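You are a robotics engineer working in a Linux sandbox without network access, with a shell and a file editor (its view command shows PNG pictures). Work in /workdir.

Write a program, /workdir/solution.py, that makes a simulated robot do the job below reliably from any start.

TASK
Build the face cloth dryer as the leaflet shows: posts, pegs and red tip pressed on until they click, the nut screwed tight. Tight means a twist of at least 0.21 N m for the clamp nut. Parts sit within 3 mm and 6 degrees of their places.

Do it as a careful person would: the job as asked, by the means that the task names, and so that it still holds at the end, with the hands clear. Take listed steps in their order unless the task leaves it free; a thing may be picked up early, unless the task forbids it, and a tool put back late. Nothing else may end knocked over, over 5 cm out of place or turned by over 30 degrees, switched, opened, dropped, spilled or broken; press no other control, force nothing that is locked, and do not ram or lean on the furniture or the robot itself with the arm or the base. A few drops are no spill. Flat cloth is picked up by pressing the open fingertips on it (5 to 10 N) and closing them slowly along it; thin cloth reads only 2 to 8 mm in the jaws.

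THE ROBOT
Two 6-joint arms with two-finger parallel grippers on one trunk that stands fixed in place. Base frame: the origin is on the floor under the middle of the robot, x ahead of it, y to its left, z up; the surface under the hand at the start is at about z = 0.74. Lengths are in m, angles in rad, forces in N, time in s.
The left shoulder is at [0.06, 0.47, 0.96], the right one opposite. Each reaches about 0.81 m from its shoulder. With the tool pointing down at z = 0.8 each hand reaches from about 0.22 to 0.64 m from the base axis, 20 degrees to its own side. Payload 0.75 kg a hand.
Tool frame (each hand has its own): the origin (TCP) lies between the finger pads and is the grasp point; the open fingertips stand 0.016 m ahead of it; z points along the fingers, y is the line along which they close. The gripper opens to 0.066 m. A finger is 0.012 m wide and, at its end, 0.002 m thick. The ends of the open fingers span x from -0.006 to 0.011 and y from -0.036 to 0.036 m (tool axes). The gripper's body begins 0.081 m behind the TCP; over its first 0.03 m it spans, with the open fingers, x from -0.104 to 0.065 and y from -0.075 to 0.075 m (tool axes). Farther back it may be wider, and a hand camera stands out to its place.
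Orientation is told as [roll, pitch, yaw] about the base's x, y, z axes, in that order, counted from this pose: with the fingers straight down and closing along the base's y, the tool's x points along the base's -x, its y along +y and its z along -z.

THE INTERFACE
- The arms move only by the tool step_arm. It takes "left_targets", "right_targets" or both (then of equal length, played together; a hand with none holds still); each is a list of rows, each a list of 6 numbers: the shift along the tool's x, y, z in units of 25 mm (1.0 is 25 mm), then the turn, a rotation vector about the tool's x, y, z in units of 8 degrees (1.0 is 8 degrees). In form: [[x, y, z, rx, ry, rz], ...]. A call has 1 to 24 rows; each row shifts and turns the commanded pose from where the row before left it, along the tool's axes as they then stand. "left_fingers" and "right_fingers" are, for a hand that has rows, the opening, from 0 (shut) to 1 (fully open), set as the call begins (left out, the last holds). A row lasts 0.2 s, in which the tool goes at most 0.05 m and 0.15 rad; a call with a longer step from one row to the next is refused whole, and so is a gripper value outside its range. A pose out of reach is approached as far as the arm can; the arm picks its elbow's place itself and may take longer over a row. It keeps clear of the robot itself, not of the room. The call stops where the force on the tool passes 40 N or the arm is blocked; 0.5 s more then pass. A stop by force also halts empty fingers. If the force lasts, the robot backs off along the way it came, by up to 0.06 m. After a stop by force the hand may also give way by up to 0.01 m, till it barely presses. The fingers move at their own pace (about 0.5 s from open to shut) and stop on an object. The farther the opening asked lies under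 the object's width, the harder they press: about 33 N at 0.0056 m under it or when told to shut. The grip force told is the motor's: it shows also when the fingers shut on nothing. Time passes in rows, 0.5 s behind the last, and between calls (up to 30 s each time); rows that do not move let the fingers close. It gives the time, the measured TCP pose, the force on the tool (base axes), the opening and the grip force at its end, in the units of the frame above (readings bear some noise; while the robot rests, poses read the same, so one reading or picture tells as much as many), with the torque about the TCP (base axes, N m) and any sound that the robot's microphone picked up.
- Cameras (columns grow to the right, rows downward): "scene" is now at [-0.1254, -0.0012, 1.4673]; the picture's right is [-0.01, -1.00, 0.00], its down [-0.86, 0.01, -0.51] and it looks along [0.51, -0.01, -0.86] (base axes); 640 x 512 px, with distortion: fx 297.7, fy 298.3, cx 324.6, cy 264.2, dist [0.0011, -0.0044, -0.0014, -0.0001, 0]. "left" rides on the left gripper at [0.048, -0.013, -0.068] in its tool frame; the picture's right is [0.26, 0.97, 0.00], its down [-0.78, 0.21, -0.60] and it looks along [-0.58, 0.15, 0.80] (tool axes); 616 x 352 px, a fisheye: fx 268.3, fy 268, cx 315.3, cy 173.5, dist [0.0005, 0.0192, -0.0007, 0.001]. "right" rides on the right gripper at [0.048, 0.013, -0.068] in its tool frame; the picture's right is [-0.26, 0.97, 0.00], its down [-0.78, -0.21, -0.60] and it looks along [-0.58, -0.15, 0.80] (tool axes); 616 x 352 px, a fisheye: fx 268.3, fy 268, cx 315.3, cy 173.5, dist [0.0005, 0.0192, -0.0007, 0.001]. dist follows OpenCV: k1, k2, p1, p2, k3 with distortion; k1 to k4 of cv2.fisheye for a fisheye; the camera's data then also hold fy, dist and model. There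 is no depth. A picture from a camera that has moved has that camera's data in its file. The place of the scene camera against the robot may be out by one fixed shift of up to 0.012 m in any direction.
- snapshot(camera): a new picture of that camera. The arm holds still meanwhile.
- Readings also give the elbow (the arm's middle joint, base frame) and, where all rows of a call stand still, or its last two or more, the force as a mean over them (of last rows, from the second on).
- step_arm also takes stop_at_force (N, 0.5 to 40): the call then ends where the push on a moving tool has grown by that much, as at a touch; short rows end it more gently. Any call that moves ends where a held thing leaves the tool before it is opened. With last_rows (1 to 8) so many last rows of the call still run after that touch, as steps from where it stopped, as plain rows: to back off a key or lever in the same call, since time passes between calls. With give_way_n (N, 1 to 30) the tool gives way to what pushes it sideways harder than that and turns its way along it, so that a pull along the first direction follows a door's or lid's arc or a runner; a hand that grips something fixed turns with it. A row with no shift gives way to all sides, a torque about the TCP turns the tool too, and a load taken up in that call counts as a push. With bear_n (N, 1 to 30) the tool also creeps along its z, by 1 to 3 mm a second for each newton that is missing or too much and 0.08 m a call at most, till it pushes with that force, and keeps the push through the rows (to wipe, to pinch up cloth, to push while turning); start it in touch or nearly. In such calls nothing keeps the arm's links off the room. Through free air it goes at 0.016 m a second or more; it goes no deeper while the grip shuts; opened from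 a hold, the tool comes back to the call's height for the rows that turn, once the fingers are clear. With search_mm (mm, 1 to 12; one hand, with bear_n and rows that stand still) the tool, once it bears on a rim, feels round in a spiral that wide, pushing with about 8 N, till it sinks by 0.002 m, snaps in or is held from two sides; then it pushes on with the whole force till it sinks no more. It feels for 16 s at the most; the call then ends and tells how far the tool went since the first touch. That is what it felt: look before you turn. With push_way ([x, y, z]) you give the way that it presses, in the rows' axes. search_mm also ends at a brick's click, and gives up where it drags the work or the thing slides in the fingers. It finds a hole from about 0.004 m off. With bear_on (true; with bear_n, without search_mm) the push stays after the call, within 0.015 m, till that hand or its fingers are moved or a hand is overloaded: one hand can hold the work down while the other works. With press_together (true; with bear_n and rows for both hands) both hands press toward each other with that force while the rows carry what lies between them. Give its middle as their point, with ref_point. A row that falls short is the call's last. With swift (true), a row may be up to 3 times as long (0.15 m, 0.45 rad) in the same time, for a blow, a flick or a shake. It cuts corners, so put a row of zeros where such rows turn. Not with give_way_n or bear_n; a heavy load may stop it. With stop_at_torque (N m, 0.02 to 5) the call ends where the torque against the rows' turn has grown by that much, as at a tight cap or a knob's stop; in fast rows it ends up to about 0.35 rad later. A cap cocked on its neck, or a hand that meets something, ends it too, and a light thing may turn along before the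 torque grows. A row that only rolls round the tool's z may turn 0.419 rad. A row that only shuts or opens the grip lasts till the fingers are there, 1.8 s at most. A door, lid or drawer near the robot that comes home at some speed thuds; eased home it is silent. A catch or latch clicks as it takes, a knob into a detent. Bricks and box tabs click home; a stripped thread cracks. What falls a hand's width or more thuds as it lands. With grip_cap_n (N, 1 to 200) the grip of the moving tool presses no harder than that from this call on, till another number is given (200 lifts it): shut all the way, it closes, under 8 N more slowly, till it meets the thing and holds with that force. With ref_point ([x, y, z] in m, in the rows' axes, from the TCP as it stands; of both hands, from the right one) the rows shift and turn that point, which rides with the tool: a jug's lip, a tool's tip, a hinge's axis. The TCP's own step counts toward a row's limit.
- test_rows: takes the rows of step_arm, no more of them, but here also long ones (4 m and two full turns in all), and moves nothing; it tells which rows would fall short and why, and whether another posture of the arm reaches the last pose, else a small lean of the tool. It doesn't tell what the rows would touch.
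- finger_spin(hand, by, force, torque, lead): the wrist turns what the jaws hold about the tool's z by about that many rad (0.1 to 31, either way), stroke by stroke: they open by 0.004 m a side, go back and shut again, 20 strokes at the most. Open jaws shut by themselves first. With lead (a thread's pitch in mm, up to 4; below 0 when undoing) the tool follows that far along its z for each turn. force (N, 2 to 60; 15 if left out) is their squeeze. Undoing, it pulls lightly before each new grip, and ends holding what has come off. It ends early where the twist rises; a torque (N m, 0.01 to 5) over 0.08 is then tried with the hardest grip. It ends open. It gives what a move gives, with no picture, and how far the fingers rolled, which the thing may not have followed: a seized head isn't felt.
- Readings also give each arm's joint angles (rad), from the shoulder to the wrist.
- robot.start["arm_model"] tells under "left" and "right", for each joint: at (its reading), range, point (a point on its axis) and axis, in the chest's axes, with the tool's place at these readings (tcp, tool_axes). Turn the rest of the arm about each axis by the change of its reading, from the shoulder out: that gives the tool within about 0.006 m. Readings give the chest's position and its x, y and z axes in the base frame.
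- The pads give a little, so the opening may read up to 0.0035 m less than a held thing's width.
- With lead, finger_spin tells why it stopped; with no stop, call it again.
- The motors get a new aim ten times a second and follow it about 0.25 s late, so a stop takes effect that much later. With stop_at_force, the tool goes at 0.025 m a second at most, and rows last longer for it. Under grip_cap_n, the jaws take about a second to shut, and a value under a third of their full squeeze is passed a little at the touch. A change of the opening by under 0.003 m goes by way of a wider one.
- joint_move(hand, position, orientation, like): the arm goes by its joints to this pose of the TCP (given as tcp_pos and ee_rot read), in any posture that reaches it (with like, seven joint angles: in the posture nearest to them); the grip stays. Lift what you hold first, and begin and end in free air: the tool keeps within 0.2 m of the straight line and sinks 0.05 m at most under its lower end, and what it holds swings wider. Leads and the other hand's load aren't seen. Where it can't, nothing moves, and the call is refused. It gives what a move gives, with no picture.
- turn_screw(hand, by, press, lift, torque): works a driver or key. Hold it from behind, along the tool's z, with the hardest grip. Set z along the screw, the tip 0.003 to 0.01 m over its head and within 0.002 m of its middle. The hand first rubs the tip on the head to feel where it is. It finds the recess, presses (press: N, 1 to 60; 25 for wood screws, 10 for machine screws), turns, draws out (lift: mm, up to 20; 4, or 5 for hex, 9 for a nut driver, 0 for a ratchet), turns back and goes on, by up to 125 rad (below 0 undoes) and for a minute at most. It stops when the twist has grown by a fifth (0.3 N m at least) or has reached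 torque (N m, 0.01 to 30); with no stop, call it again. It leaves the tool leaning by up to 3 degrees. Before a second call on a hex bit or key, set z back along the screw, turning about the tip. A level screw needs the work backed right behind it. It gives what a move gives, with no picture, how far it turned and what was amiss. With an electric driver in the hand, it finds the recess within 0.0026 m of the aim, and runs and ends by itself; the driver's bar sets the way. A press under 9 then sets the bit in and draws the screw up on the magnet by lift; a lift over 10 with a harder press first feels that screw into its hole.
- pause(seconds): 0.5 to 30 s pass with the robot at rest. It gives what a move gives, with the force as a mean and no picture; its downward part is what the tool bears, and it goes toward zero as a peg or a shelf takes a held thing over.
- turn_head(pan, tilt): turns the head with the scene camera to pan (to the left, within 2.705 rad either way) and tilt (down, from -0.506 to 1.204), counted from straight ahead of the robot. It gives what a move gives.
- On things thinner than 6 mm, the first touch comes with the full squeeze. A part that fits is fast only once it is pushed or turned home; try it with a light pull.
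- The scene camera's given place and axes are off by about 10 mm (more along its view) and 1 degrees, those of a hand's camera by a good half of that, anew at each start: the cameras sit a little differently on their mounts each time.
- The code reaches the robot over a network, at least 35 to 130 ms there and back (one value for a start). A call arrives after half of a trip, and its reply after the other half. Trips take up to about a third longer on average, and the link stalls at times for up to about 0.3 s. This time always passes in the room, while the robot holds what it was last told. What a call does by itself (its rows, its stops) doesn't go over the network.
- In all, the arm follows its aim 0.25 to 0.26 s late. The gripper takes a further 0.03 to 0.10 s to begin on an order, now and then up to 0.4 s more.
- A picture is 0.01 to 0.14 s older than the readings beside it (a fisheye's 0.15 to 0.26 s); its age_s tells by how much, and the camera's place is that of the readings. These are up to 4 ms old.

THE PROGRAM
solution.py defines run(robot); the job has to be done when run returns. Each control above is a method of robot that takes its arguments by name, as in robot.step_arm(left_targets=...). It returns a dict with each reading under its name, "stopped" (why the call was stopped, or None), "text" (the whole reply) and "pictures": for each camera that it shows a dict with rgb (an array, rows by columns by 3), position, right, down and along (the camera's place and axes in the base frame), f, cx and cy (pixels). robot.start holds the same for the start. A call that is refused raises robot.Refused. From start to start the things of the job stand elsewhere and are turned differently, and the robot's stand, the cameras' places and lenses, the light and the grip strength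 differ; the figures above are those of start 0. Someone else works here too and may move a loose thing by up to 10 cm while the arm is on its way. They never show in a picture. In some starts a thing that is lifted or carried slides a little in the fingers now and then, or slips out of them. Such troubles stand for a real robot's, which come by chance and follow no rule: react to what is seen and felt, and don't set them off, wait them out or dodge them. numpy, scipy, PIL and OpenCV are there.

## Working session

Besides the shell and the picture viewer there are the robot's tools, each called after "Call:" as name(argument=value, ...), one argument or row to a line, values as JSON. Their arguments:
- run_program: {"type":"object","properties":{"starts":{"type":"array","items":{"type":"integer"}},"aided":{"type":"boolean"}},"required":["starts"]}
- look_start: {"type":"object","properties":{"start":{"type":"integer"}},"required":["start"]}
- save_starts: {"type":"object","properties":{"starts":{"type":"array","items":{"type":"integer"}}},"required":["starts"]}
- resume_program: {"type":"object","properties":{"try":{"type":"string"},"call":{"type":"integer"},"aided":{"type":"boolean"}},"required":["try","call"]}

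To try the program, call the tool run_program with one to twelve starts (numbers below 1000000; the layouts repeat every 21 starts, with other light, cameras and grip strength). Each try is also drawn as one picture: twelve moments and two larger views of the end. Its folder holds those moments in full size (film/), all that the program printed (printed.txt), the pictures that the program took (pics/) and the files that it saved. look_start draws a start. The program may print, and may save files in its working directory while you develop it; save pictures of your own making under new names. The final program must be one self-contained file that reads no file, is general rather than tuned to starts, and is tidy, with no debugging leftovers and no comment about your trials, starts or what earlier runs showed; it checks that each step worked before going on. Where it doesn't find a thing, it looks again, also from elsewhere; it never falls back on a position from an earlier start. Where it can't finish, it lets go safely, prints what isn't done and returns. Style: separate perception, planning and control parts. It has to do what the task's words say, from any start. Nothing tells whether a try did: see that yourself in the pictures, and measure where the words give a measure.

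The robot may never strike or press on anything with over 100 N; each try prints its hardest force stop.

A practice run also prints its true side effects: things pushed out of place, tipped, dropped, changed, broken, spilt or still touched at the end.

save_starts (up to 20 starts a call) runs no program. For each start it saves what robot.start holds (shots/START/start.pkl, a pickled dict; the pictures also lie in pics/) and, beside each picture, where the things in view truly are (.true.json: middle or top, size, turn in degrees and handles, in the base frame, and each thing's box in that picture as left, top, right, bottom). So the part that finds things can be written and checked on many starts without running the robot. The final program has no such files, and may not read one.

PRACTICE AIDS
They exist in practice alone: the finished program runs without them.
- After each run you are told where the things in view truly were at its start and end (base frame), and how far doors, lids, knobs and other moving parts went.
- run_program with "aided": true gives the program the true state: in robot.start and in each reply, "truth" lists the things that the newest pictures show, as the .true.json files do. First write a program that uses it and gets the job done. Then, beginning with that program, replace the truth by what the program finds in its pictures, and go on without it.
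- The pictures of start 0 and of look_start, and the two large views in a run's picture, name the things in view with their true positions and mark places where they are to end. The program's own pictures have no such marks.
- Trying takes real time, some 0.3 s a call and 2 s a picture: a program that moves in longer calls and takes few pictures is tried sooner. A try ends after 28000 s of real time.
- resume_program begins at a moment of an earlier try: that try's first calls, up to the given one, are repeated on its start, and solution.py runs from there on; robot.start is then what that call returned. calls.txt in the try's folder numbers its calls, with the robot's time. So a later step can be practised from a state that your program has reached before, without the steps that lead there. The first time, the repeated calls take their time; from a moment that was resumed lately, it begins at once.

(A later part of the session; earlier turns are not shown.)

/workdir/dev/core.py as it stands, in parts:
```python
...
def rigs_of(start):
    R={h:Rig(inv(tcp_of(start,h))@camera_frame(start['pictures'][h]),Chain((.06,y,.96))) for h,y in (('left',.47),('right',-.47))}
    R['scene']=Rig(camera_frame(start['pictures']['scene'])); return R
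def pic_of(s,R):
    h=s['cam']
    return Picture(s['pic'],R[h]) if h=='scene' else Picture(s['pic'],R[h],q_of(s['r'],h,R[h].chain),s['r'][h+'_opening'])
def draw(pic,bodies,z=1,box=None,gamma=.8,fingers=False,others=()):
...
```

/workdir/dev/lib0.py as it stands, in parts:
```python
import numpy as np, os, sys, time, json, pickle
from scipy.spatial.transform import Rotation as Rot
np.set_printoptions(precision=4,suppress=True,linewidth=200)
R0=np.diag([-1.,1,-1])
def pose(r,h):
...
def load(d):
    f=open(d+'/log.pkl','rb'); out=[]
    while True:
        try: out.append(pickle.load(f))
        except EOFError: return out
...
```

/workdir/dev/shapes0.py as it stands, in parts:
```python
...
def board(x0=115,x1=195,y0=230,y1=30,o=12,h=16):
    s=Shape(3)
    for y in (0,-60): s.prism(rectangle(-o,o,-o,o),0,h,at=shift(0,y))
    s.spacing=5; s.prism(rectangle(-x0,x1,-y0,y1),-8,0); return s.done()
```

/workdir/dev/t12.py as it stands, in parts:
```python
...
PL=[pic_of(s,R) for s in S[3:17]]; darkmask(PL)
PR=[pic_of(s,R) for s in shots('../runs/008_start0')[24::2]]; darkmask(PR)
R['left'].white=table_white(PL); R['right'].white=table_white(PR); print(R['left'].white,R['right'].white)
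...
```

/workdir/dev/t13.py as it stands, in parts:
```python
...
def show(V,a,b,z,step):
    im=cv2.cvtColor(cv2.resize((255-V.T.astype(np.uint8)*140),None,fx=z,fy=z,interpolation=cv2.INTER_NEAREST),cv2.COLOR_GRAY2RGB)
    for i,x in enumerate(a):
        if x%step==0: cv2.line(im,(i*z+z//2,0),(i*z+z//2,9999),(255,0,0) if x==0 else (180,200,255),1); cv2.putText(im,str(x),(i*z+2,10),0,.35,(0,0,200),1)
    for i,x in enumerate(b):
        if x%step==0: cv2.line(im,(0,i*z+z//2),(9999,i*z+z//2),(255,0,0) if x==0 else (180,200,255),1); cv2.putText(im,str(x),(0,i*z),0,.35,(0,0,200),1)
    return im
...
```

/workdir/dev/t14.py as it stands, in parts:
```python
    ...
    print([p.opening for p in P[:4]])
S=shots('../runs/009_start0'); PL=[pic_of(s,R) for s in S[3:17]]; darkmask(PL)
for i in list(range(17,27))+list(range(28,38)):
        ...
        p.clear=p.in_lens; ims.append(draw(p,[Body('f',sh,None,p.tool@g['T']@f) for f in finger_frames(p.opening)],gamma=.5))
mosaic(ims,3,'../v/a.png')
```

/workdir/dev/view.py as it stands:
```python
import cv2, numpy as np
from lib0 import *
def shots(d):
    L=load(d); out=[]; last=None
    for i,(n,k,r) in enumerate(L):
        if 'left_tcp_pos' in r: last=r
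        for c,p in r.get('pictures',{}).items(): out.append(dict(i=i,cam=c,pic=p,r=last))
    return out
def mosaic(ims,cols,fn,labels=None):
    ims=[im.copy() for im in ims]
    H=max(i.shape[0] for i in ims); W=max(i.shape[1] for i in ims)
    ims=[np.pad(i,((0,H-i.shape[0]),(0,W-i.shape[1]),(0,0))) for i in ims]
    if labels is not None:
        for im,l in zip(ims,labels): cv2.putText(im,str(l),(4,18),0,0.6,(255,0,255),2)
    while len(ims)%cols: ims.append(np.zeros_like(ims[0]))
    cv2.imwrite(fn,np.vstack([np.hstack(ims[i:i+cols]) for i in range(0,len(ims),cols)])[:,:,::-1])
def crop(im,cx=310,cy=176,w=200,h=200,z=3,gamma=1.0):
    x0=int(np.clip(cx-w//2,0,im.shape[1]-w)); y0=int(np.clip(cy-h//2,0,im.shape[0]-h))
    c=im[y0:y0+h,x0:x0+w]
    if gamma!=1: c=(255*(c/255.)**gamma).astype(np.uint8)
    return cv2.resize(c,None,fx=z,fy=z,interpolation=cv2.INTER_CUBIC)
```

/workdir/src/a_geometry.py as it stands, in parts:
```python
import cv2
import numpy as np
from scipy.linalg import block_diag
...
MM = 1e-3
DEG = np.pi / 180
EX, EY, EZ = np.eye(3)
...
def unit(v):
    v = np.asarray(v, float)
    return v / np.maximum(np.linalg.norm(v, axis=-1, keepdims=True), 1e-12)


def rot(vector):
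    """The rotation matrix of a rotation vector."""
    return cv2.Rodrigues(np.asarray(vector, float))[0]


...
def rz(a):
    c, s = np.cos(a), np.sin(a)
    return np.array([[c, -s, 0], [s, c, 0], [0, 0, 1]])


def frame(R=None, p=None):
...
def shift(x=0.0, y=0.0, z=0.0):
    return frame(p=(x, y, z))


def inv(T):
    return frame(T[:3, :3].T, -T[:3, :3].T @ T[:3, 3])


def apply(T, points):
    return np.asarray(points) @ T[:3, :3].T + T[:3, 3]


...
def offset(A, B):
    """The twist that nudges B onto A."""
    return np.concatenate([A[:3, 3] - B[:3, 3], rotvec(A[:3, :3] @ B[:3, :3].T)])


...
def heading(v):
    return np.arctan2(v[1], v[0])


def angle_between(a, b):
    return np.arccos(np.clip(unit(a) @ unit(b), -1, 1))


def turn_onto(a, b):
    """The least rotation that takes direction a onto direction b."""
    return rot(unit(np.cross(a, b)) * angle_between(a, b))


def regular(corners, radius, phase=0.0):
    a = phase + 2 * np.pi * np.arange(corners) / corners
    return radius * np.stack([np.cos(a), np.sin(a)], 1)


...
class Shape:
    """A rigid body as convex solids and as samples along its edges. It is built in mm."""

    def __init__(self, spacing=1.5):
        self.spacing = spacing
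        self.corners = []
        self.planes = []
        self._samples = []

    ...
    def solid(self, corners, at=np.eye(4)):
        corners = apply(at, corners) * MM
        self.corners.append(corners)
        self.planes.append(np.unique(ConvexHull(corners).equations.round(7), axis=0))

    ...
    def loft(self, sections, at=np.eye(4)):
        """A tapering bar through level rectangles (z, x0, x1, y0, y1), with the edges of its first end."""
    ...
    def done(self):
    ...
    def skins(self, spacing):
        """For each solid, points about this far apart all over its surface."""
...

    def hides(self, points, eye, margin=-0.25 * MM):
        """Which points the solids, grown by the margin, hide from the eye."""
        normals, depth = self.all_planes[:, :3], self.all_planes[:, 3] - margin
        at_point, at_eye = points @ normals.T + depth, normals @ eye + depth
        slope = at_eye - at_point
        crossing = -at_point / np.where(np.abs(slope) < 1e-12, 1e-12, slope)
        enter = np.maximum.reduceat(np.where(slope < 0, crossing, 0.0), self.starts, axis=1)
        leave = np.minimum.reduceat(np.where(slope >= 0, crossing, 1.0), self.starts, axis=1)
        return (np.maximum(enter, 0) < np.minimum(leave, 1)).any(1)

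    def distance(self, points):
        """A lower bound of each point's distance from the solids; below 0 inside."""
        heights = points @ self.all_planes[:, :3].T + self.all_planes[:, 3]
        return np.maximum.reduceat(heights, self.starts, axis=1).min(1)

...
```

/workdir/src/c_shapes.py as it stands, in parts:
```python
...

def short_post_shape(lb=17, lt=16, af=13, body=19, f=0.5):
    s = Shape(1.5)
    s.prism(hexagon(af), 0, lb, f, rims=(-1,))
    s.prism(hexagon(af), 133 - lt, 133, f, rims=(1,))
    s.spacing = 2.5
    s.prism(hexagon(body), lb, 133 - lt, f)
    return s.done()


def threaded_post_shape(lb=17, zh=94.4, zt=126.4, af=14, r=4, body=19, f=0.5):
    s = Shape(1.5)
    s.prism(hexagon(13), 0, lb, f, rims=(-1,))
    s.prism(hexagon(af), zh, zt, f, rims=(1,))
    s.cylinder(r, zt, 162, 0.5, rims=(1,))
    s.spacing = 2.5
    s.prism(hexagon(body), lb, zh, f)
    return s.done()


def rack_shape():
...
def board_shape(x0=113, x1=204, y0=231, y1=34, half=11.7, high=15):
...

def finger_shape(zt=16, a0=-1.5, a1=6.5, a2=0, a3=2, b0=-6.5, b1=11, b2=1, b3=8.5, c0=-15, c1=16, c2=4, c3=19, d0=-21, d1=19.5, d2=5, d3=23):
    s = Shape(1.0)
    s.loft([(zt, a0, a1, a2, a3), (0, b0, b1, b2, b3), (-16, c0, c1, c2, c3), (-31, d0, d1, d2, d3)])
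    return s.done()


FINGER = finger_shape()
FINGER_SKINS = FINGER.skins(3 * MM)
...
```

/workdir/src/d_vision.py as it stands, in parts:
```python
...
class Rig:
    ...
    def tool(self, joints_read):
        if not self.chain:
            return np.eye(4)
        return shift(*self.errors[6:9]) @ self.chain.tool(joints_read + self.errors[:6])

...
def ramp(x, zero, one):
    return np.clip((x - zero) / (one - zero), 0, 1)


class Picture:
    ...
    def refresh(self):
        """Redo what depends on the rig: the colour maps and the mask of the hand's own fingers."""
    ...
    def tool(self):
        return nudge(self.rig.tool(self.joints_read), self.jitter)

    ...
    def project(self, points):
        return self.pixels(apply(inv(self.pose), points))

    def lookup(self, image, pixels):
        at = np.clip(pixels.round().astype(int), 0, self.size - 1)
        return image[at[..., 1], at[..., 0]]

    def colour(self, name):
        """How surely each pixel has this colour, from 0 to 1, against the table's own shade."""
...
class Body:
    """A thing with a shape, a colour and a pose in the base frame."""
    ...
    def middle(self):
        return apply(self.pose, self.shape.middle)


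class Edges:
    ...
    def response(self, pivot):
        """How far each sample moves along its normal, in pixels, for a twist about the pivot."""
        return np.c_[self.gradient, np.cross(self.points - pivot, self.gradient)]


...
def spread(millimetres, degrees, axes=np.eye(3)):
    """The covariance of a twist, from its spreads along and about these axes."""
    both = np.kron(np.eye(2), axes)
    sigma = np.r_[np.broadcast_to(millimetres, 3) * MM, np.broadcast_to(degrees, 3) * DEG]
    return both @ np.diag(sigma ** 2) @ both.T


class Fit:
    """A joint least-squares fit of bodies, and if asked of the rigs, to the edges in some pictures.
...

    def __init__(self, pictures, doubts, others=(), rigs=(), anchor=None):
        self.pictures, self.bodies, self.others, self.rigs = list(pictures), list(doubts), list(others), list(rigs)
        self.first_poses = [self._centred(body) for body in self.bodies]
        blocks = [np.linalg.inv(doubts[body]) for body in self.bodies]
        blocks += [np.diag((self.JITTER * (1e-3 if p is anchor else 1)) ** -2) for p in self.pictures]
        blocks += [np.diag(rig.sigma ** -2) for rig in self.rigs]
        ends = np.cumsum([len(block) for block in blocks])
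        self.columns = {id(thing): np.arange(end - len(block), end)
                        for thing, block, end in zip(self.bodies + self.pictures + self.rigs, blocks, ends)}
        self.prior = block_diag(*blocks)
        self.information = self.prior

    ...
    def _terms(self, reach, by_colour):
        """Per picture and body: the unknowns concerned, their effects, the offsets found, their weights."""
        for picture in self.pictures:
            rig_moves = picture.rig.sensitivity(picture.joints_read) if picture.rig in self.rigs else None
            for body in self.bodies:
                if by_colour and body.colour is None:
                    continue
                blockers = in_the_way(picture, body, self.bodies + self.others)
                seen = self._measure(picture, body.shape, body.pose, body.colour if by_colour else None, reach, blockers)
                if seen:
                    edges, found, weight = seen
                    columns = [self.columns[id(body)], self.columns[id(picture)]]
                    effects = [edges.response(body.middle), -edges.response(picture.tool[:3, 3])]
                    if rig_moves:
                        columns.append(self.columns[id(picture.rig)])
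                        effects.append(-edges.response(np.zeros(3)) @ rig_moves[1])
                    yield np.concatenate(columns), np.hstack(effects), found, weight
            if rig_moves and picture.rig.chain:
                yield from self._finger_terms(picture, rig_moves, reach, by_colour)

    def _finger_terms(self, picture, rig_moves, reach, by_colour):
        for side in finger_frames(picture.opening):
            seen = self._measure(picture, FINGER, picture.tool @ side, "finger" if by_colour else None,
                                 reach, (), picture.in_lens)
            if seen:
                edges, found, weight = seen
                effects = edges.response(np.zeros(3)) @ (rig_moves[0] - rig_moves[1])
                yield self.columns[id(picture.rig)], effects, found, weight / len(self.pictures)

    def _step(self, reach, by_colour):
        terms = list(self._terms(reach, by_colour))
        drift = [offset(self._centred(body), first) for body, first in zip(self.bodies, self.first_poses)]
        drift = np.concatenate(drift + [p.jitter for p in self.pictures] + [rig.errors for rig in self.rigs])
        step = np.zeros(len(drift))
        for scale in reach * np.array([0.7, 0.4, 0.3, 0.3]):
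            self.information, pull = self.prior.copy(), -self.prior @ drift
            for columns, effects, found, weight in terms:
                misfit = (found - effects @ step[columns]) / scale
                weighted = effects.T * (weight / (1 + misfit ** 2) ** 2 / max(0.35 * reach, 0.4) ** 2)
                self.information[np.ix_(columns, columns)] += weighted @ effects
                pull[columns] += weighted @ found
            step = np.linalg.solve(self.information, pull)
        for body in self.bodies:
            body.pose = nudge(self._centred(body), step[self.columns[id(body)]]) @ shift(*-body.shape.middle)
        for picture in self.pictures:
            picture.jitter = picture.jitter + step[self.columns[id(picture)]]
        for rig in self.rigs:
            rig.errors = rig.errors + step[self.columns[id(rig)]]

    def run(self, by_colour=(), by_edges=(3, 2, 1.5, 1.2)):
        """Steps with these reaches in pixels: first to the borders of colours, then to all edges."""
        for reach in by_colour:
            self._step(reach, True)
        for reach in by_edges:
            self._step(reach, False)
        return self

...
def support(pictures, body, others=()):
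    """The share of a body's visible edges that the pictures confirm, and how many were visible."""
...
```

View /workdir/v/a.png

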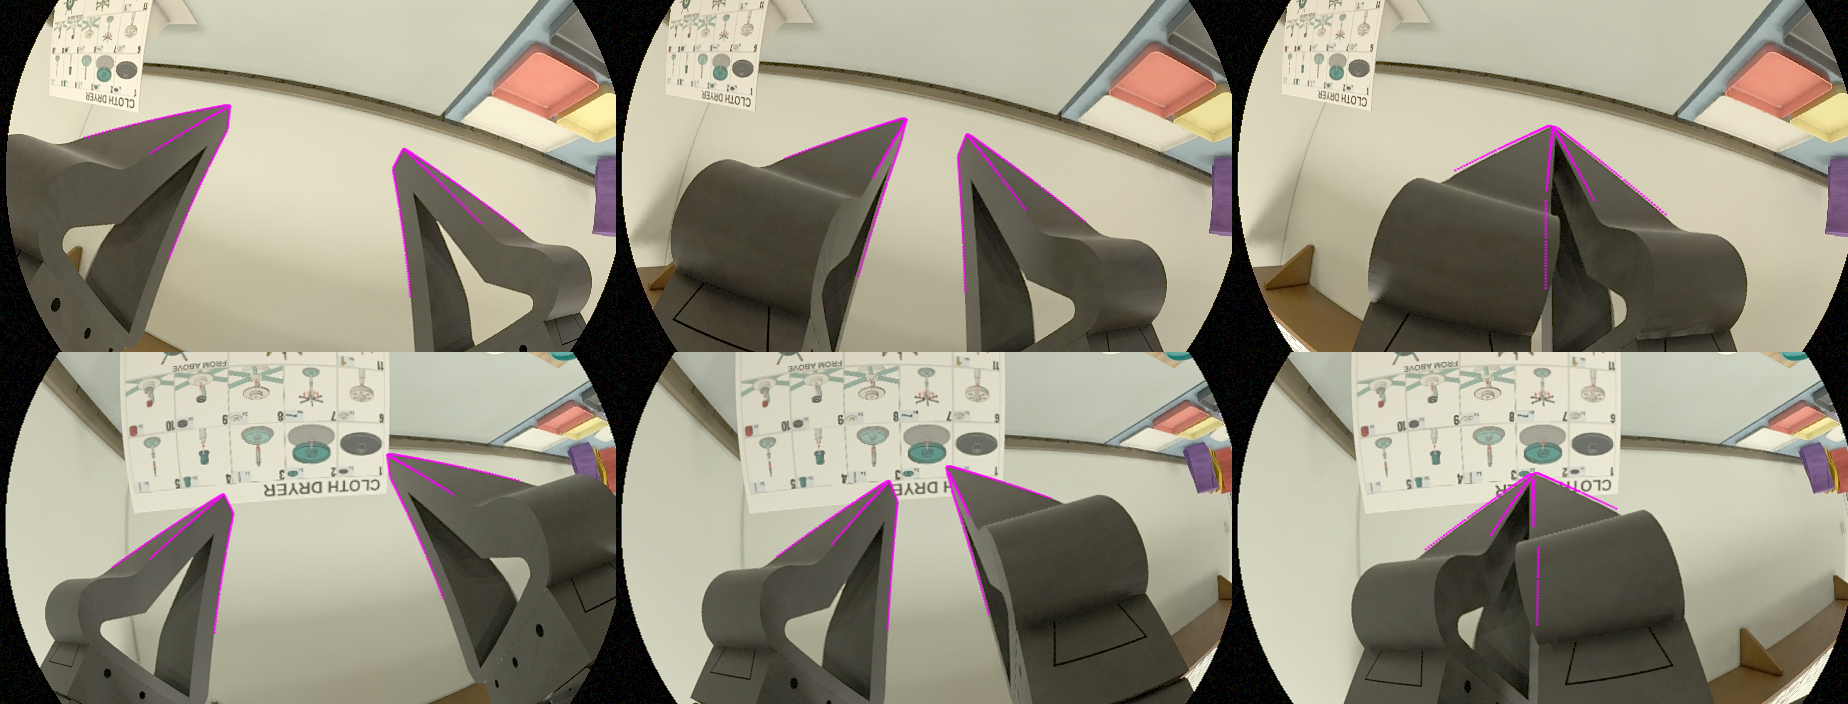

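```bash
cd /workdir && python - <<'EOF'
s=open('src/c_shapes.py').read()
i=s.index('def finger_shape'); j=s.index('FINGER = ')
s=s[:i]+'''def finger_shape(zt=16.6, a0=-1.6, a1=8.3, a2=0.07, a3=1.4, d0=-19.2, d1=17.6, d2=5, d3=22.8):
    """The finger on the tool's +y side, with its tip's inner face at y = 0."""
    s = Shape(1.0)
    s.loft([(zt, a0, a1, a2, a3), (-31, d0, d1, d2, d3)])
    s.solid([[x, y, z] for z, xs, ys in ((-31, (-19.3, 17), (5, 22.8)), (-55, (-28, 20), (7, 29)),
                                         (-73, (-25, 20), (5, 32))) for x in xs for y in ys])
    bump = np.vstack([regular(12, 10.0) + [19, -48], [[17, -30]]])
    s.solid([[x, y, z] for x, z in bump for y in (6, 23 if z > -35 else 27.5)])
    return s.done()


'''+s[j:]
open('src/c_shapes.py','w').write(s)
EOF
cat > src/e_search.py <<'EOF'


# ======================================================================
# Perception: finding things in pictures
# ======================================================================

def grid(low, high, spacing):
    axes = [np.arange(a, b + spacing / 2, spacing) for a, b in zip(low, high)]
    return np.stack(np.meshgrid(*axes, indexing="ij"), -1)


def rotations(vectors):
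    return Rotation.from_rotvec(vectors).as_matrix()


def balance_white(rig, pictures, table):
    """Set the rig's white to the shade of the bare table."""
    points = grid([0.3, -0.55, table], [0.8, 0.55, table], 8 * MM).reshape(-1, 3)
    shades = []
    for picture in pictures:
        pixels = picture.project(points)
        shades.append(picture.lookup(picture.rgb, pixels[picture.lookup(picture.clear, pixels)]) + 4.0)
    shades = np.vstack(shades)
    tint = np.log(shades[:, [0, 2]] / shades[:, 1:2])
    plain = (np.abs(tint - [-0.05, -0.1]) < [0.35, 0.25]).all(1)
    plain &= shades[:, 1] > 0.6 * np.percentile(shades[plain, 1], 80)
    rig.white = np.median(shades[plain], 0)
    for picture in pictures:
        picture.refresh()


def covered(picture, bodies, grow=2):
    """The mask of all that these bodies take up in the picture."""
    mask = np.zeros(picture.clear.shape, np.uint8)
    to_camera = inv(picture.pose)
    for body in bodies:
        for skin in body.shape.coarse_skins:
            seen = apply(to_camera @ body.pose, skin)
            seen = seen[seen[:, 2] > 0.1 * np.linalg.norm(seen, axis=1)]
            if len(seen) > 2:
                cv2.fillConvexPoly(mask, cv2.convexHull(picture.pixels(seen).round().astype(np.int32)), 1)
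    return cv2.dilate(mask, np.ones((2 * grow + 1,) * 2, np.uint8)) > 0


def find_boards(picture, table, size=(317 * MM, 266 * MM), cell=4 * MM):
    """Frames at the middles of the two wooden boards, the left one first; None if not both show."""
    peaks = []
    plane = grid([-0.45, -0.9, 0], [0.45, 0.9, 0], cell)[:, :, 0]
    inner, outer = (tuple(int((side + grown) / cell) | 1 for side in size[::-1]) for grown in (0, 0.04))
    for yaw in np.arange(-30, 31, 1.5) * DEG:
        points = apply(frame(rz(yaw), (0.55, 0, table + 8 * MM)), plane)
        pixels = picture.project(points.reshape(-1, 3)).reshape(*plane.shape[:2], 2)
        gain = (picture.lookup(picture.colour("wood"), pixels) - picture.lookup(picture.colour("table"), pixels))
        gain = gain * picture.lookup(picture.clear, pixels)
        within, around = (cv2.boxFilter(gain, -1, box, normalize=False) for box in (inner, outer))
        score = within / np.prod(inner) - (around - within) / (np.prod(outer) - np.prod(inner))
        for _ in range(2):
            best = np.unravel_index(score.argmax(), score.shape)
            peaks.append((score[best], frame(rz(yaw), points[best])))
            score[:, max(best[1] - inner[0], 0):best[1] + inner[0]] = -1
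    peaks.sort(key=lambda peak: -peak[0])
    second = next(peak for peak in peaks if np.linalg.norm((peak[1] - peaks[0][1])[:3, 3]) > size[1])
    return sorted([peaks[0][1], second[1]], key=lambda T: -T[1, 3]) if second[0] > 0.6 else None


class Finder:
    """Finds loose things of one shape and colour in a few pictures.

    The pictures vote on which cells of space hold the colour, poses are tried against these cells,
    and the best ones are fitted to the edges in the pictures, which confirm them or not.
    """

    CELL = 1.5 * MM

    def __init__(self, pictures, known, table, rng):
        self.pictures, self.known, self.table, self.rng = pictures, list(known), table, rng

    def _votes(self, colour, points):
        shows, sees = np.zeros(len(points)), np.zeros(len(points))
        for picture, free in zip(self.pictures, self._free):
            eye = picture.pose[:3, 3]
            pixels = picture.project(points)
            weight = picture.lookup(free, pixels) * ramp(np.linalg.norm(points - eye, axis=1), 0.75, 0.3)
            sees += weight
            shows += weight * picture.lookup(picture.colour(colour), pixels)
        return (shows / (sees + 0.15)) ** 2

    def _patches(self, colour, low, high):
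        """Boxes on the table over which the colour shows, the largest first."""
        plane = grid([*low, 0], [*high, 0], 4 * MM)[:, :, 0]
        layers = [self._votes(colour, plane.reshape(-1, 3) + EZ * (self.table + height * MM)) for height in (5, 14, 26)]
        marked = (np.max(layers, 0).reshape(plane.shape[:2]) > 0.4).astype(np.uint8)
        count, labels = cv2.connectedComponents(cv2.dilate(marked, np.ones((5, 5), np.uint8)))
        patches = [plane[(labels == i) & (marked > 0)] for i in range(1, count)]
        return sorted((patch for patch in patches if len(patch) > 4), key=len, reverse=True)

    def _guesses(self, body, patch, upright):
        """The few distinct poses that best fill the patch's cells, with their scores."""
        shape, rng = body.shape, self.rng
        cell = max(self.CELL, shape.radius / 25)
        low = np.r_[patch.min(0)[:2] - 0.025, self.table - 0.025]
        cells = grid(low, np.r_[patch.max(0)[:2] + 0.025, self.table + 0.075], cell)
        filled = self._votes(body.colour, cells.reshape(-1, 3)).reshape(cells.shape[:3])
        filled[[0, -1]] = filled[:, [0, -1]] = filled[:, :, [0, -1]] = 0
        seeds = cells[(filled > 0.4) & (cells[..., 2] > self.table) & (cells[..., 2] < self.table + 0.05)]
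        if len(seeds) < 5:
            return []
        inner, shell = shape.probes
        probes = np.vstack([inner, shell])
        worth = np.r_[np.full(len(inner), 1 / len(inner)), np.full(len(shell), -0.5 / len(shell))]

        def score(R, p):
            at = probes @ R.transpose(0, 2, 1) + p[:, None]
            index = np.clip(((at - low) / cell + 0.5).astype(int), 0, np.array(filled.shape) - 1)
            lowest = at[:, :len(inner), 2].min(1) - self.table
            astray = 0.15 * ramp(lowest, -1 * MM, -8 * MM) + 0.3 * ramp(lowest, 14 * MM, 35 * MM)
            return filled[index[..., 0], index[..., 1], index[..., 2]] @ worth - astray

        count = 30000
        rests = shape.rests[:1] if upright else shape.rests
        R = rotations(rng.uniform(-np.pi, np.pi, (count, 1)) * EZ) @ rests[rng.integers(len(rests), size=count)]
        R = rotations(rng.normal(size=(count, 3)) * rng.choice([0, 0.1, 0.3], (count, 1))) @ R
        p = seeds[rng.integers(len(seeds), size=count)] - (R @ inner[rng.integers(len(inner), size=count), :, None])[..., 0]
        scores = score(R, p)
        for keep, size in ((500, 5), (350, 4), (250, 3), (180, 2), (120, 1.5), (90, 1), (70, 0.7)):
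            best = np.argsort(-scores)[:keep]
            steps = rng.normal(size=(keep, 24, 6)) * size * MM * (rng.random((keep, 24, 6)) < 0.5)
            steps[:, 0] = 0
            turns = (steps[..., 3:] * shape.turn_scale).reshape(-1, 3)
            R, p = R[best].repeat(24, 0) @ rotations(turns), p[best].repeat(24, 0) + steps[..., :3].reshape(-1, 3)
            scores = score(R, p)
            winners = scores.reshape(keep, 24).argmax(1) + 24 * np.arange(keep)
            R, p, scores = R[winners], p[winners], scores[winners]
        guesses = []
        for i in np.argsort(-scores):
            pose = frame(R[i], p[i]) @ shift(*-shape.middle)
            if scores[i] > max(0.3, scores.max() - 0.15) and all(shape.differs(pose, other) for _, other in guesses):
                guesses.append((scores[i], pose))
        return guesses[:5]

    def _confirmed(self, body, pose):
        """The guess fitted to the edges, and the share of these that the pictures confirm."""
        trial = Body(body.name, body.shape, body.colour, pose)
        pictures = best_pictures(self.pictures, trial, 4)
        poses = [pose @ frame(rz(turn)) for turn in body.shape.trial_turns]
        results = []
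        for trial.pose in poses:
            Fit(pictures, {trial: spread(4, 8)}, self.known, steady=True).run((5, 3), (2.5, 2, 1.5, 1.2))
            results.append((support(pictures, trial, self.known), trial.pose))
        (share, count), pose = max(results, key=lambda result: result[0][0])
        return share * min(1, count / 40), pose

    def find(self, bodies, low, high, upright=False, least=0.5):
        """Give poses to as many of these like bodies as show between two corners; return those."""
        waiting, found = list(bodies), []
        self._free = [p.clear & ~covered(p, [b for b in self.known if b.colour != "wood"] + p.other_hands)
                      for p in self.pictures]
        weak = []
        patches = self._patches(bodies[0].colour, low, high)
        while patches and waiting:
            patch, body = patches.pop(0), waiting[0]
            if len(patch) * (4 * MM) ** 2 < 0.25 * body.shape.least_shadow:
                continue
            tried = [(*self._confirmed(body, pose), score) for score, pose in self._guesses(body, patch, upright)]
            if not tried:
                continue
            share, pose, _ = max(tried, key=lambda trial: trial[0] + 0.5 * trial[2])
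            if share < least + 0.15:
                weak.append((share, pose))
                continue
            found.append(self._take(waiting, pose))
            rest = patch[body.shape.distance(apply(inv(pose), np.c_[patch[:, :2], np.full(len(patch), body.middle[2])])) > 6 * MM]
            if len(rest) > 4:
                patches.insert(0, rest)
        for share, pose in sorted(weak, key=lambda trial: -trial[0]):
            if waiting and share > least:
                found.append(self._take(waiting, pose))
        return found

    def _take(self, waiting, pose):
        body = waiting.pop(0)
        body.pose = pose
        self.known.append(body)
        self._free = [free & ~covered(p, [body]) for p, free in zip(self.pictures, self._free)]
        return body


def best_pictures(pictures, body, count):
    """The pictures that show most of the body, and largest."""
    points = apply(body.pose, body.shape.probes[0] + body.shape.middle)
    worth = [p.lookup(p.clear, p.project(points)).mean() ** 2 / np.linalg.norm(p.pose[:3, 3] - body.middle)
             for p in pictures]
    return [pictures[i] for i in np.argsort(worth)[::-1][:count] if worth[i] > 0]
EOF
python - <<'EOF'
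s=open('/workdir/src/a_geometry.py').read()
s=s.replace("import cv2\n","from functools import cached_property\n\nimport cv2\n",1).replace("cKDTree\n","cKDTree\nfrom scipy.spatial.transform import Rotation\n",1)
s=s.replace('''    def __init__(self, spacing=1.5):
        self.spacing = spacing
''','''    def __init__(self, spacing=1.5, symmetry=1):
        """symmetry: how many turns about its z look alike; 0 for a round thing."""
        self.spacing, self.symmetry = spacing, symmetry
''')
s=s.replace('''    def hides(self, points''','''    @cached_property
    def coarse_skins(self):
        return self.skins(max(3 * MM, self.radius / 7))

    @cached_property
    def probes(self):
        """Points just inside the shape and points well outside it, counted from its middle."""
        rng = np.random.default_rng(0)
        inner = []
        for skin in self.skins(max(2 * MM, self.radius / 20)):
            towards = skin.mean(0) - skin
            skin = skin + unit(towards) * np.minimum(1.5 * MM, np.linalg.norm(towards, axis=1, keepdims=True))
            inner.append(skin[rng.permutation(len(skin))[:max(2, int(2.5 * len(skin) ** 0.5 / len(self.corners) ** 0.3))]])
        gap = 3.5 * MM + self.radius / 20
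        around = rng.uniform(self.low - 2 * gap, self.high + 2 * gap, (4000, 3))
        shell = around[np.abs(self.distance(around) - gap) < 1 * MM][:40]
        return np.vstack(inner) - self.middle, shell - self.middle

    @cached_property
    def rests(self):
        """Rotations in which it may rest: upright first, then on the widest faces of its hull."""
        hull = ConvexHull(np.vstack(self.corners))
        a, b, c = hull.points[hull.simplices].transpose(1, 0, 2)
        downs = [-EZ]
        for i in np.argsort(-np.linalg.norm(np.cross(b - a, c - a), axis=1)):
            if len(downs) < 8 and all(angle_between(hull.equations[i, :3], down) > 0.45 for down in downs):
                downs.append(hull.equations[i, :3])
        return np.array([turn_onto(down, -EZ) for down in downs])

    @cached_property
    def turn_scale(self):
        """For each axis, the turn that moves the far corners by one metre."""
        half = (self.high - self.low) / 2
        return 1 / np.sqrt((half ** 2).sum() - half ** 2)

    @cached_property
    def least_shadow(self):
        x, y, z = np.sort(self.high - self.low)
        return min(x * y, ConvexHull(np.vstack(self.corners)).volume / z * 2)

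    @property
    def trial_turns(self):
        return np.arange(3) * np.pi / 9 if self.symmetry == 6 else [0.0]

    def differs(self, A, B):
        """Whether two poses put the shape in clearly different places."""
        if np.linalg.norm(apply(A, self.middle) - apply(B, self.middle)) > 5 * MM:
            return True
        return (np.linalg.norm(offset(A, B)[3:]) if self.symmetry == 1 else angle_between(A[:3, 2], B[:3, 2])) > 0.4

    def hides(self, points''')
s=s.replace('''    return rot(unit(np.cross(a, b)) * angle_between(a, b))''','''    axis = np.cross(a, b)
    if np.linalg.norm(axis) < 1e-9:
        axis = np.cross(a, np.eye(3)[np.argmin(np.abs(a))])
    return rot(unit(axis) * angle_between(a, b))''')
open('/workdir/src/a_geometry.py','w').write(s)
s=open('/workdir/src/c_shapes.py').read()
import re
for n,k in (('foot',6),('dish',0),('coupler',6),('hub',6),('cover',0),('nut',0),('tip',0),('short_post',6),('threaded_post',6)):
    s=re.sub(r'(def %s_shape\(.*\):\n    s = Shape\([0-9.]+)\)'%n,r'\1, symmetry=%d)'%k,s)
open('/workdir/src/c_shapes.py','w').write(s)
s=open('/workdir/src/d_vision.py').read()
s=s.replace('rigs=(), anchor=None):','rigs=(), anchor=None, steady=False):').replace('(1e-3 if p is anchor else 1)','(1e-3 if steady or p is anchor else 1)')
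s=s.replace('''        for picture in self.pictures:
            picture.jitter = picture.jitter + step[self.columns[id(picture)]]''','''        for picture in self.loose:
            picture.jitter = picture.jitter + step[self.columns[id(picture)]]''')
s=s.replace('''        blocks += [np.diag((self.JITTER * (1e-3 if steady or p is anchor else 1)) ** -2) for p in self.pictures]''','''        self.loose = [] if steady else [p for p in self.pictures if p is not anchor]
        blocks += [np.diag(self.JITTER ** -2)] * len(self.loose)''')
s=s.replace('zip(self.bodies + self.pictures + self.rigs','zip(self.bodies + self.loose + self.rigs').replace('[p.jitter for p in self.pictures]','[p.jitter for p in self.loose]')
s=s.replace('''                    columns = [self.columns[id(body)], self.columns[id(picture)]]
                    effects = [edges.response(body.middle), -edges.response(picture.tool[:3, 3])]
''','''                    columns, effects = [self.columns[id(body)]], [edges.response(body.middle)]
                    if picture in self.loose:
                        columns.append(self.columns[id(picture)])
                        effects.append(-edges.response(picture.tool[:3, 3]))
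''').replace('"finger" if by_colour','"dark" if by_colour')
open('/workdir/src/d_vision.py','w').write(s)
EOF
cd dev; cat > t15.py <<'EOF'
from core import *
S=shots('../runs/009_start0'); R=rigs_of(S[0]['r'])
PL=[pic_of(s,R) for s in S[3:17:2]]; S8=shots('../runs/008_start0'); PR=[pic_of(s,R) for s in S8[24::6]]; PS=pic_of(S8[3],R)
t=time.time()
for h,P in (('left',PL),('right',PR),('scene',[PS])): balance_white(R[h],P,.74); print(R[h].white)
a,b=find_boards(PS,.74); print(a[:3,3],b[:3,3],heading(a[:3,0]),heading(b[:3,0]),time.time()-t)
rack=Body('rack',rack_shape(),'wood'); board=Body('board',board_shape(),'wood')
board.pose=a@shift(-board.shape.middle[0],-board.shape.middle[1]); rack.pose=b@shift(-rack.shape.middle[0],-rack.shape.middle[1])
for h,P in (('left',PL),('right',PR)):
    Fit(P,{},rigs=[R[h]],steady=True).run((40,25,15,8),(4,3,2)); e=R[h].errors; print(h,e[9:12]/MM,e[12:]/DEG)
    for p in P: p.refresh()
B=[rack,board]; ALL=PL+PR
Fit(ALL,{b:spread([12,12,.5],[.1,.1,2]) for b in B},rigs=[R['left'],R['right']]).run((50,35,20,12,8,5),(4,3,2,1.5,1.2)); print(time.time()-t)
for h in ('left','right'): e=R[h].errors; print(h,e[:6]/DEG,e[6:12]/MM,e[12:]/DEG)
F=Finder(ALL,B,.74,np.random.default_rng(0))
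for n,f,c,k,up in (('foot',foot_shape,'dark',1,1),('dish',dish_shape,'teal',1,1),('hub',hub_shape,'white',1,0),('cover',cover_shape,'white',1,0),('coupler',coupler_shape,'teal',1,0),('nut',nut_shape,'dark',1,0),('tip',tip_shape,'red',1,0),('arm',arm_shape,'teal',6,0),('peg',peg_shape,'yellow',6,0)):
    sh=f(); t=time.time(); got=F.find([Body(n,sh,c) for i in range(k)],(.25,-.7),(.8,.55),upright=up,least=.3)
    print(n,'%.1fs'%(time.time()-t),len(sh.probes[0]),len(sh.rests))
    for b in got: print('   ',b.middle*1000,'up',b.pose[2,:3],'yaw %.0f'%(heading(b.pose[:3,0])/DEG),'%.2f'%support(best_pictures(ALL,b,4),b,F.known)[0])
pickle.dump([(b.name,b.pose) for b in F.known],open('found0.pkl','wb'))
pickle.dump({h:(R[h].errors,R[h].white) for h in ('left','right')},open('rig0b.pkl','wb'))
mosaic([draw(p,F.known[2:],fingers=True,others=B) for p in (PL[0],PL[2],PL[5],PR[0],PR[2],PR[4])],3,'../v/a.png')
EOF
python t15.py
```

```text
[169. 168. 137.]
[154. 159. 135.]
[128. 131. 106.]
[0.504 0.244 0.748] [ 0.578 -0.381  0.748] 0.0 -0.026179938779914945 0.9555706977844238
left [ 2.605 -0.854 -0.566] [-0.346 -0.019 -0.78 ]
right [ 0.332  4.586 -8.199] [-0.063  0.031 -0.077]
3.8701844215393066
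left [ 0.492 -0.29   0.195 -1.881  0.878 -2.529] [ 0.113  0.281 -1.519  2.72  -0.579 -0.43 ] [-0.192 -0.137 -0.699]
right [-0.172 -0.199  0.346  0.137  0.911 -5.728] [-0.021 -0.324 -0.191  0.49   4.292 -8.249] [-0.213 -0.064 -0.17 ]
foot 5.2s 143 8
    [583.017 -45.742 757.659] up [ 0.005 -0.005  1.   ] yaw -158 0.72
dish 2.2s 214 8
    [573.301 286.237 755.396] up [ 0.013 -0.055  0.998] yaw -115 0.77
hub 8.8s 173 8
    [646.04  130.643 778.03 ] up [-0.517 -0.277 -0.81 ] yaw -25 0.37
cover 8.5s 178 8
    [671.211  92.677 776.826] up [-0.709 -0.275  0.649] yaw -81 0.35
coupler 11.8s 119 8
    [411.721  25.992 758.834] up [0.009 0.015 1.   ] yaw -161 0.95
nut 33.4s 70 8
    [354.509 390.605 744.74 ] up [ 0.189 -0.071 -0.979] yaw 122 0.91
tip 1.0s 47 8
    [566.417 117.184 756.179] up [ 0.401 -0.916 -0.015] yaw -57 0.72
arm 6.8s 75 8
    [ 620.4   -256.39   749.058] up [-0.013 -0.728  0.686] yaw 111 0.62
    [ 446.517 -292.114  752.022] up [ 0.003  1.    -0.015] yaw 148 0.82
    [ 398.906 -279.73   751.771] up [-0.016  1.    -0.026] yaw -86 0.75
    [ 315.656 -477.53   747.45 ] up [-0.024 -0.23  -0.973] yaw 126 0.59
    [399.46  -96.825 745.381] up [0.    1.    0.005] yaw -131 0.65
    [ 338.63  -253.142  745.358] up [0.016 1.    0.004] yaw 91 0.74
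peg 14.8s 112 8
    [ 667.502 -332.154  756.043] up [-0.299  0.944 -0.143] yaw 36 0.78
    [ 684.696 -412.954  748.699] up [0.237 0.962 0.132] yaw -150 0.80
    [ 623.896 -379.645  753.745] up [-0.069  0.998  0.014] yaw 74 0.76
    [ 553.132 -198.513  747.084] up [-0.066  0.998  0.007] yaw 15 0.81
    [ 620.186 -200.941  747.36 ] up [-0.067  0.998  0.012] yaw 67 0.77
    [ 323.962 -408.597  748.674] up [0.004 0.985 0.172] yaw 91 0.84
```

```bash
cd /workdir/dev; cat > t16.py <<'EOF'
from core import *
S=shots('../runs/009_start0'); R=rigs_of(S[0]['r'])
for h,(e,w) in pickle.load(open('rig0b.pkl','rb')).items(): R[h].errors=e; R[h].white=w
PL=[pic_of(s,R) for s in S[3:17:2]]
def wm(p): 
    return np.dstack([p.colour('white')*255,p.colour('white')*128+p.colour('dark')*127,p.clear*60]).astype(np.uint8)
mosaic([p.rgb for p in PL[:3]]+[wm(p) for p in PL[:3]],3,'../v/a.png')
for p in PL[:4]:
    for nm,pts in (('hub',[[.661+.036*np.cos(a),.111+.036*np.sin(a),.768] for a in (0,2,4)]),('cover',[[.464+.03*np.cos(a),.146+.03*np.sin(a),.75] for a in (0,2,4)]),('table',[[.70,.05,.74],[.5,.06,.74],[.72,.2,.74]])):
        c=(p.lookup(p.rgb,p.project(np.array(pts)))+4)/p.rig.white; print(nm,np.c_[c.mean(1),np.log(c[:,0]/c[:,1]),np.log(c[:,2]/c[:,1])].round(2).tolist(),end=' ')
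    print()
EOF
python t16.py
```

```text
hub [[1.01, -5.52, 0.03], [1.48, 0.04, 0.03], [1.0, -4.41, 0.03]] cover [[1.4, 0.04, -0.0], [1.31, 0.05, -0.01], [1.31, 0.06, -0.01]] table [[1.0, -4.82, 0.03], [1.01, -0.01, -0.0], [0.18, 0.06, -0.02]] 
hub [[0.14, 0.08, -0.1], [0.09, 0.12, -0.2], [0.15, 0.15, -0.08]] cover [[1.36, 0.05, 0.01], [1.32, 0.04, -0.0], [1.23, 0.05, -0.01]] table [[0.1, 0.11, -0.14], [1.02, -0.01, 0.01], [0.97, -0.01, 0.01]] 
hub [[1.32, 0.03, 0.03], [1.31, 0.04, 0.03], [1.3, 0.04, 0.03]] cover [[1.38, 0.03, 0.07], [1.39, 0.03, 0.07], [1.31, 0.04, 0.02]] table [[0.9, -0.01, 0.0], [0.15, 0.11, -0.18], [0.94, -0.01, 0.0]] 
hub [[1.51, 0.02, 0.05], [0.16, 0.1, -0.18], [0.19, 0.05, -0.08]] cover [[1.0, -4.82, 0.04], [1.05, -4.85, 0.07], [0.99, -4.82, 0.03]] table [[0.18, 0.09, -0.06], [1.03, -0.01, 0.0], [1.05, -0.01, 0.02]] 
```

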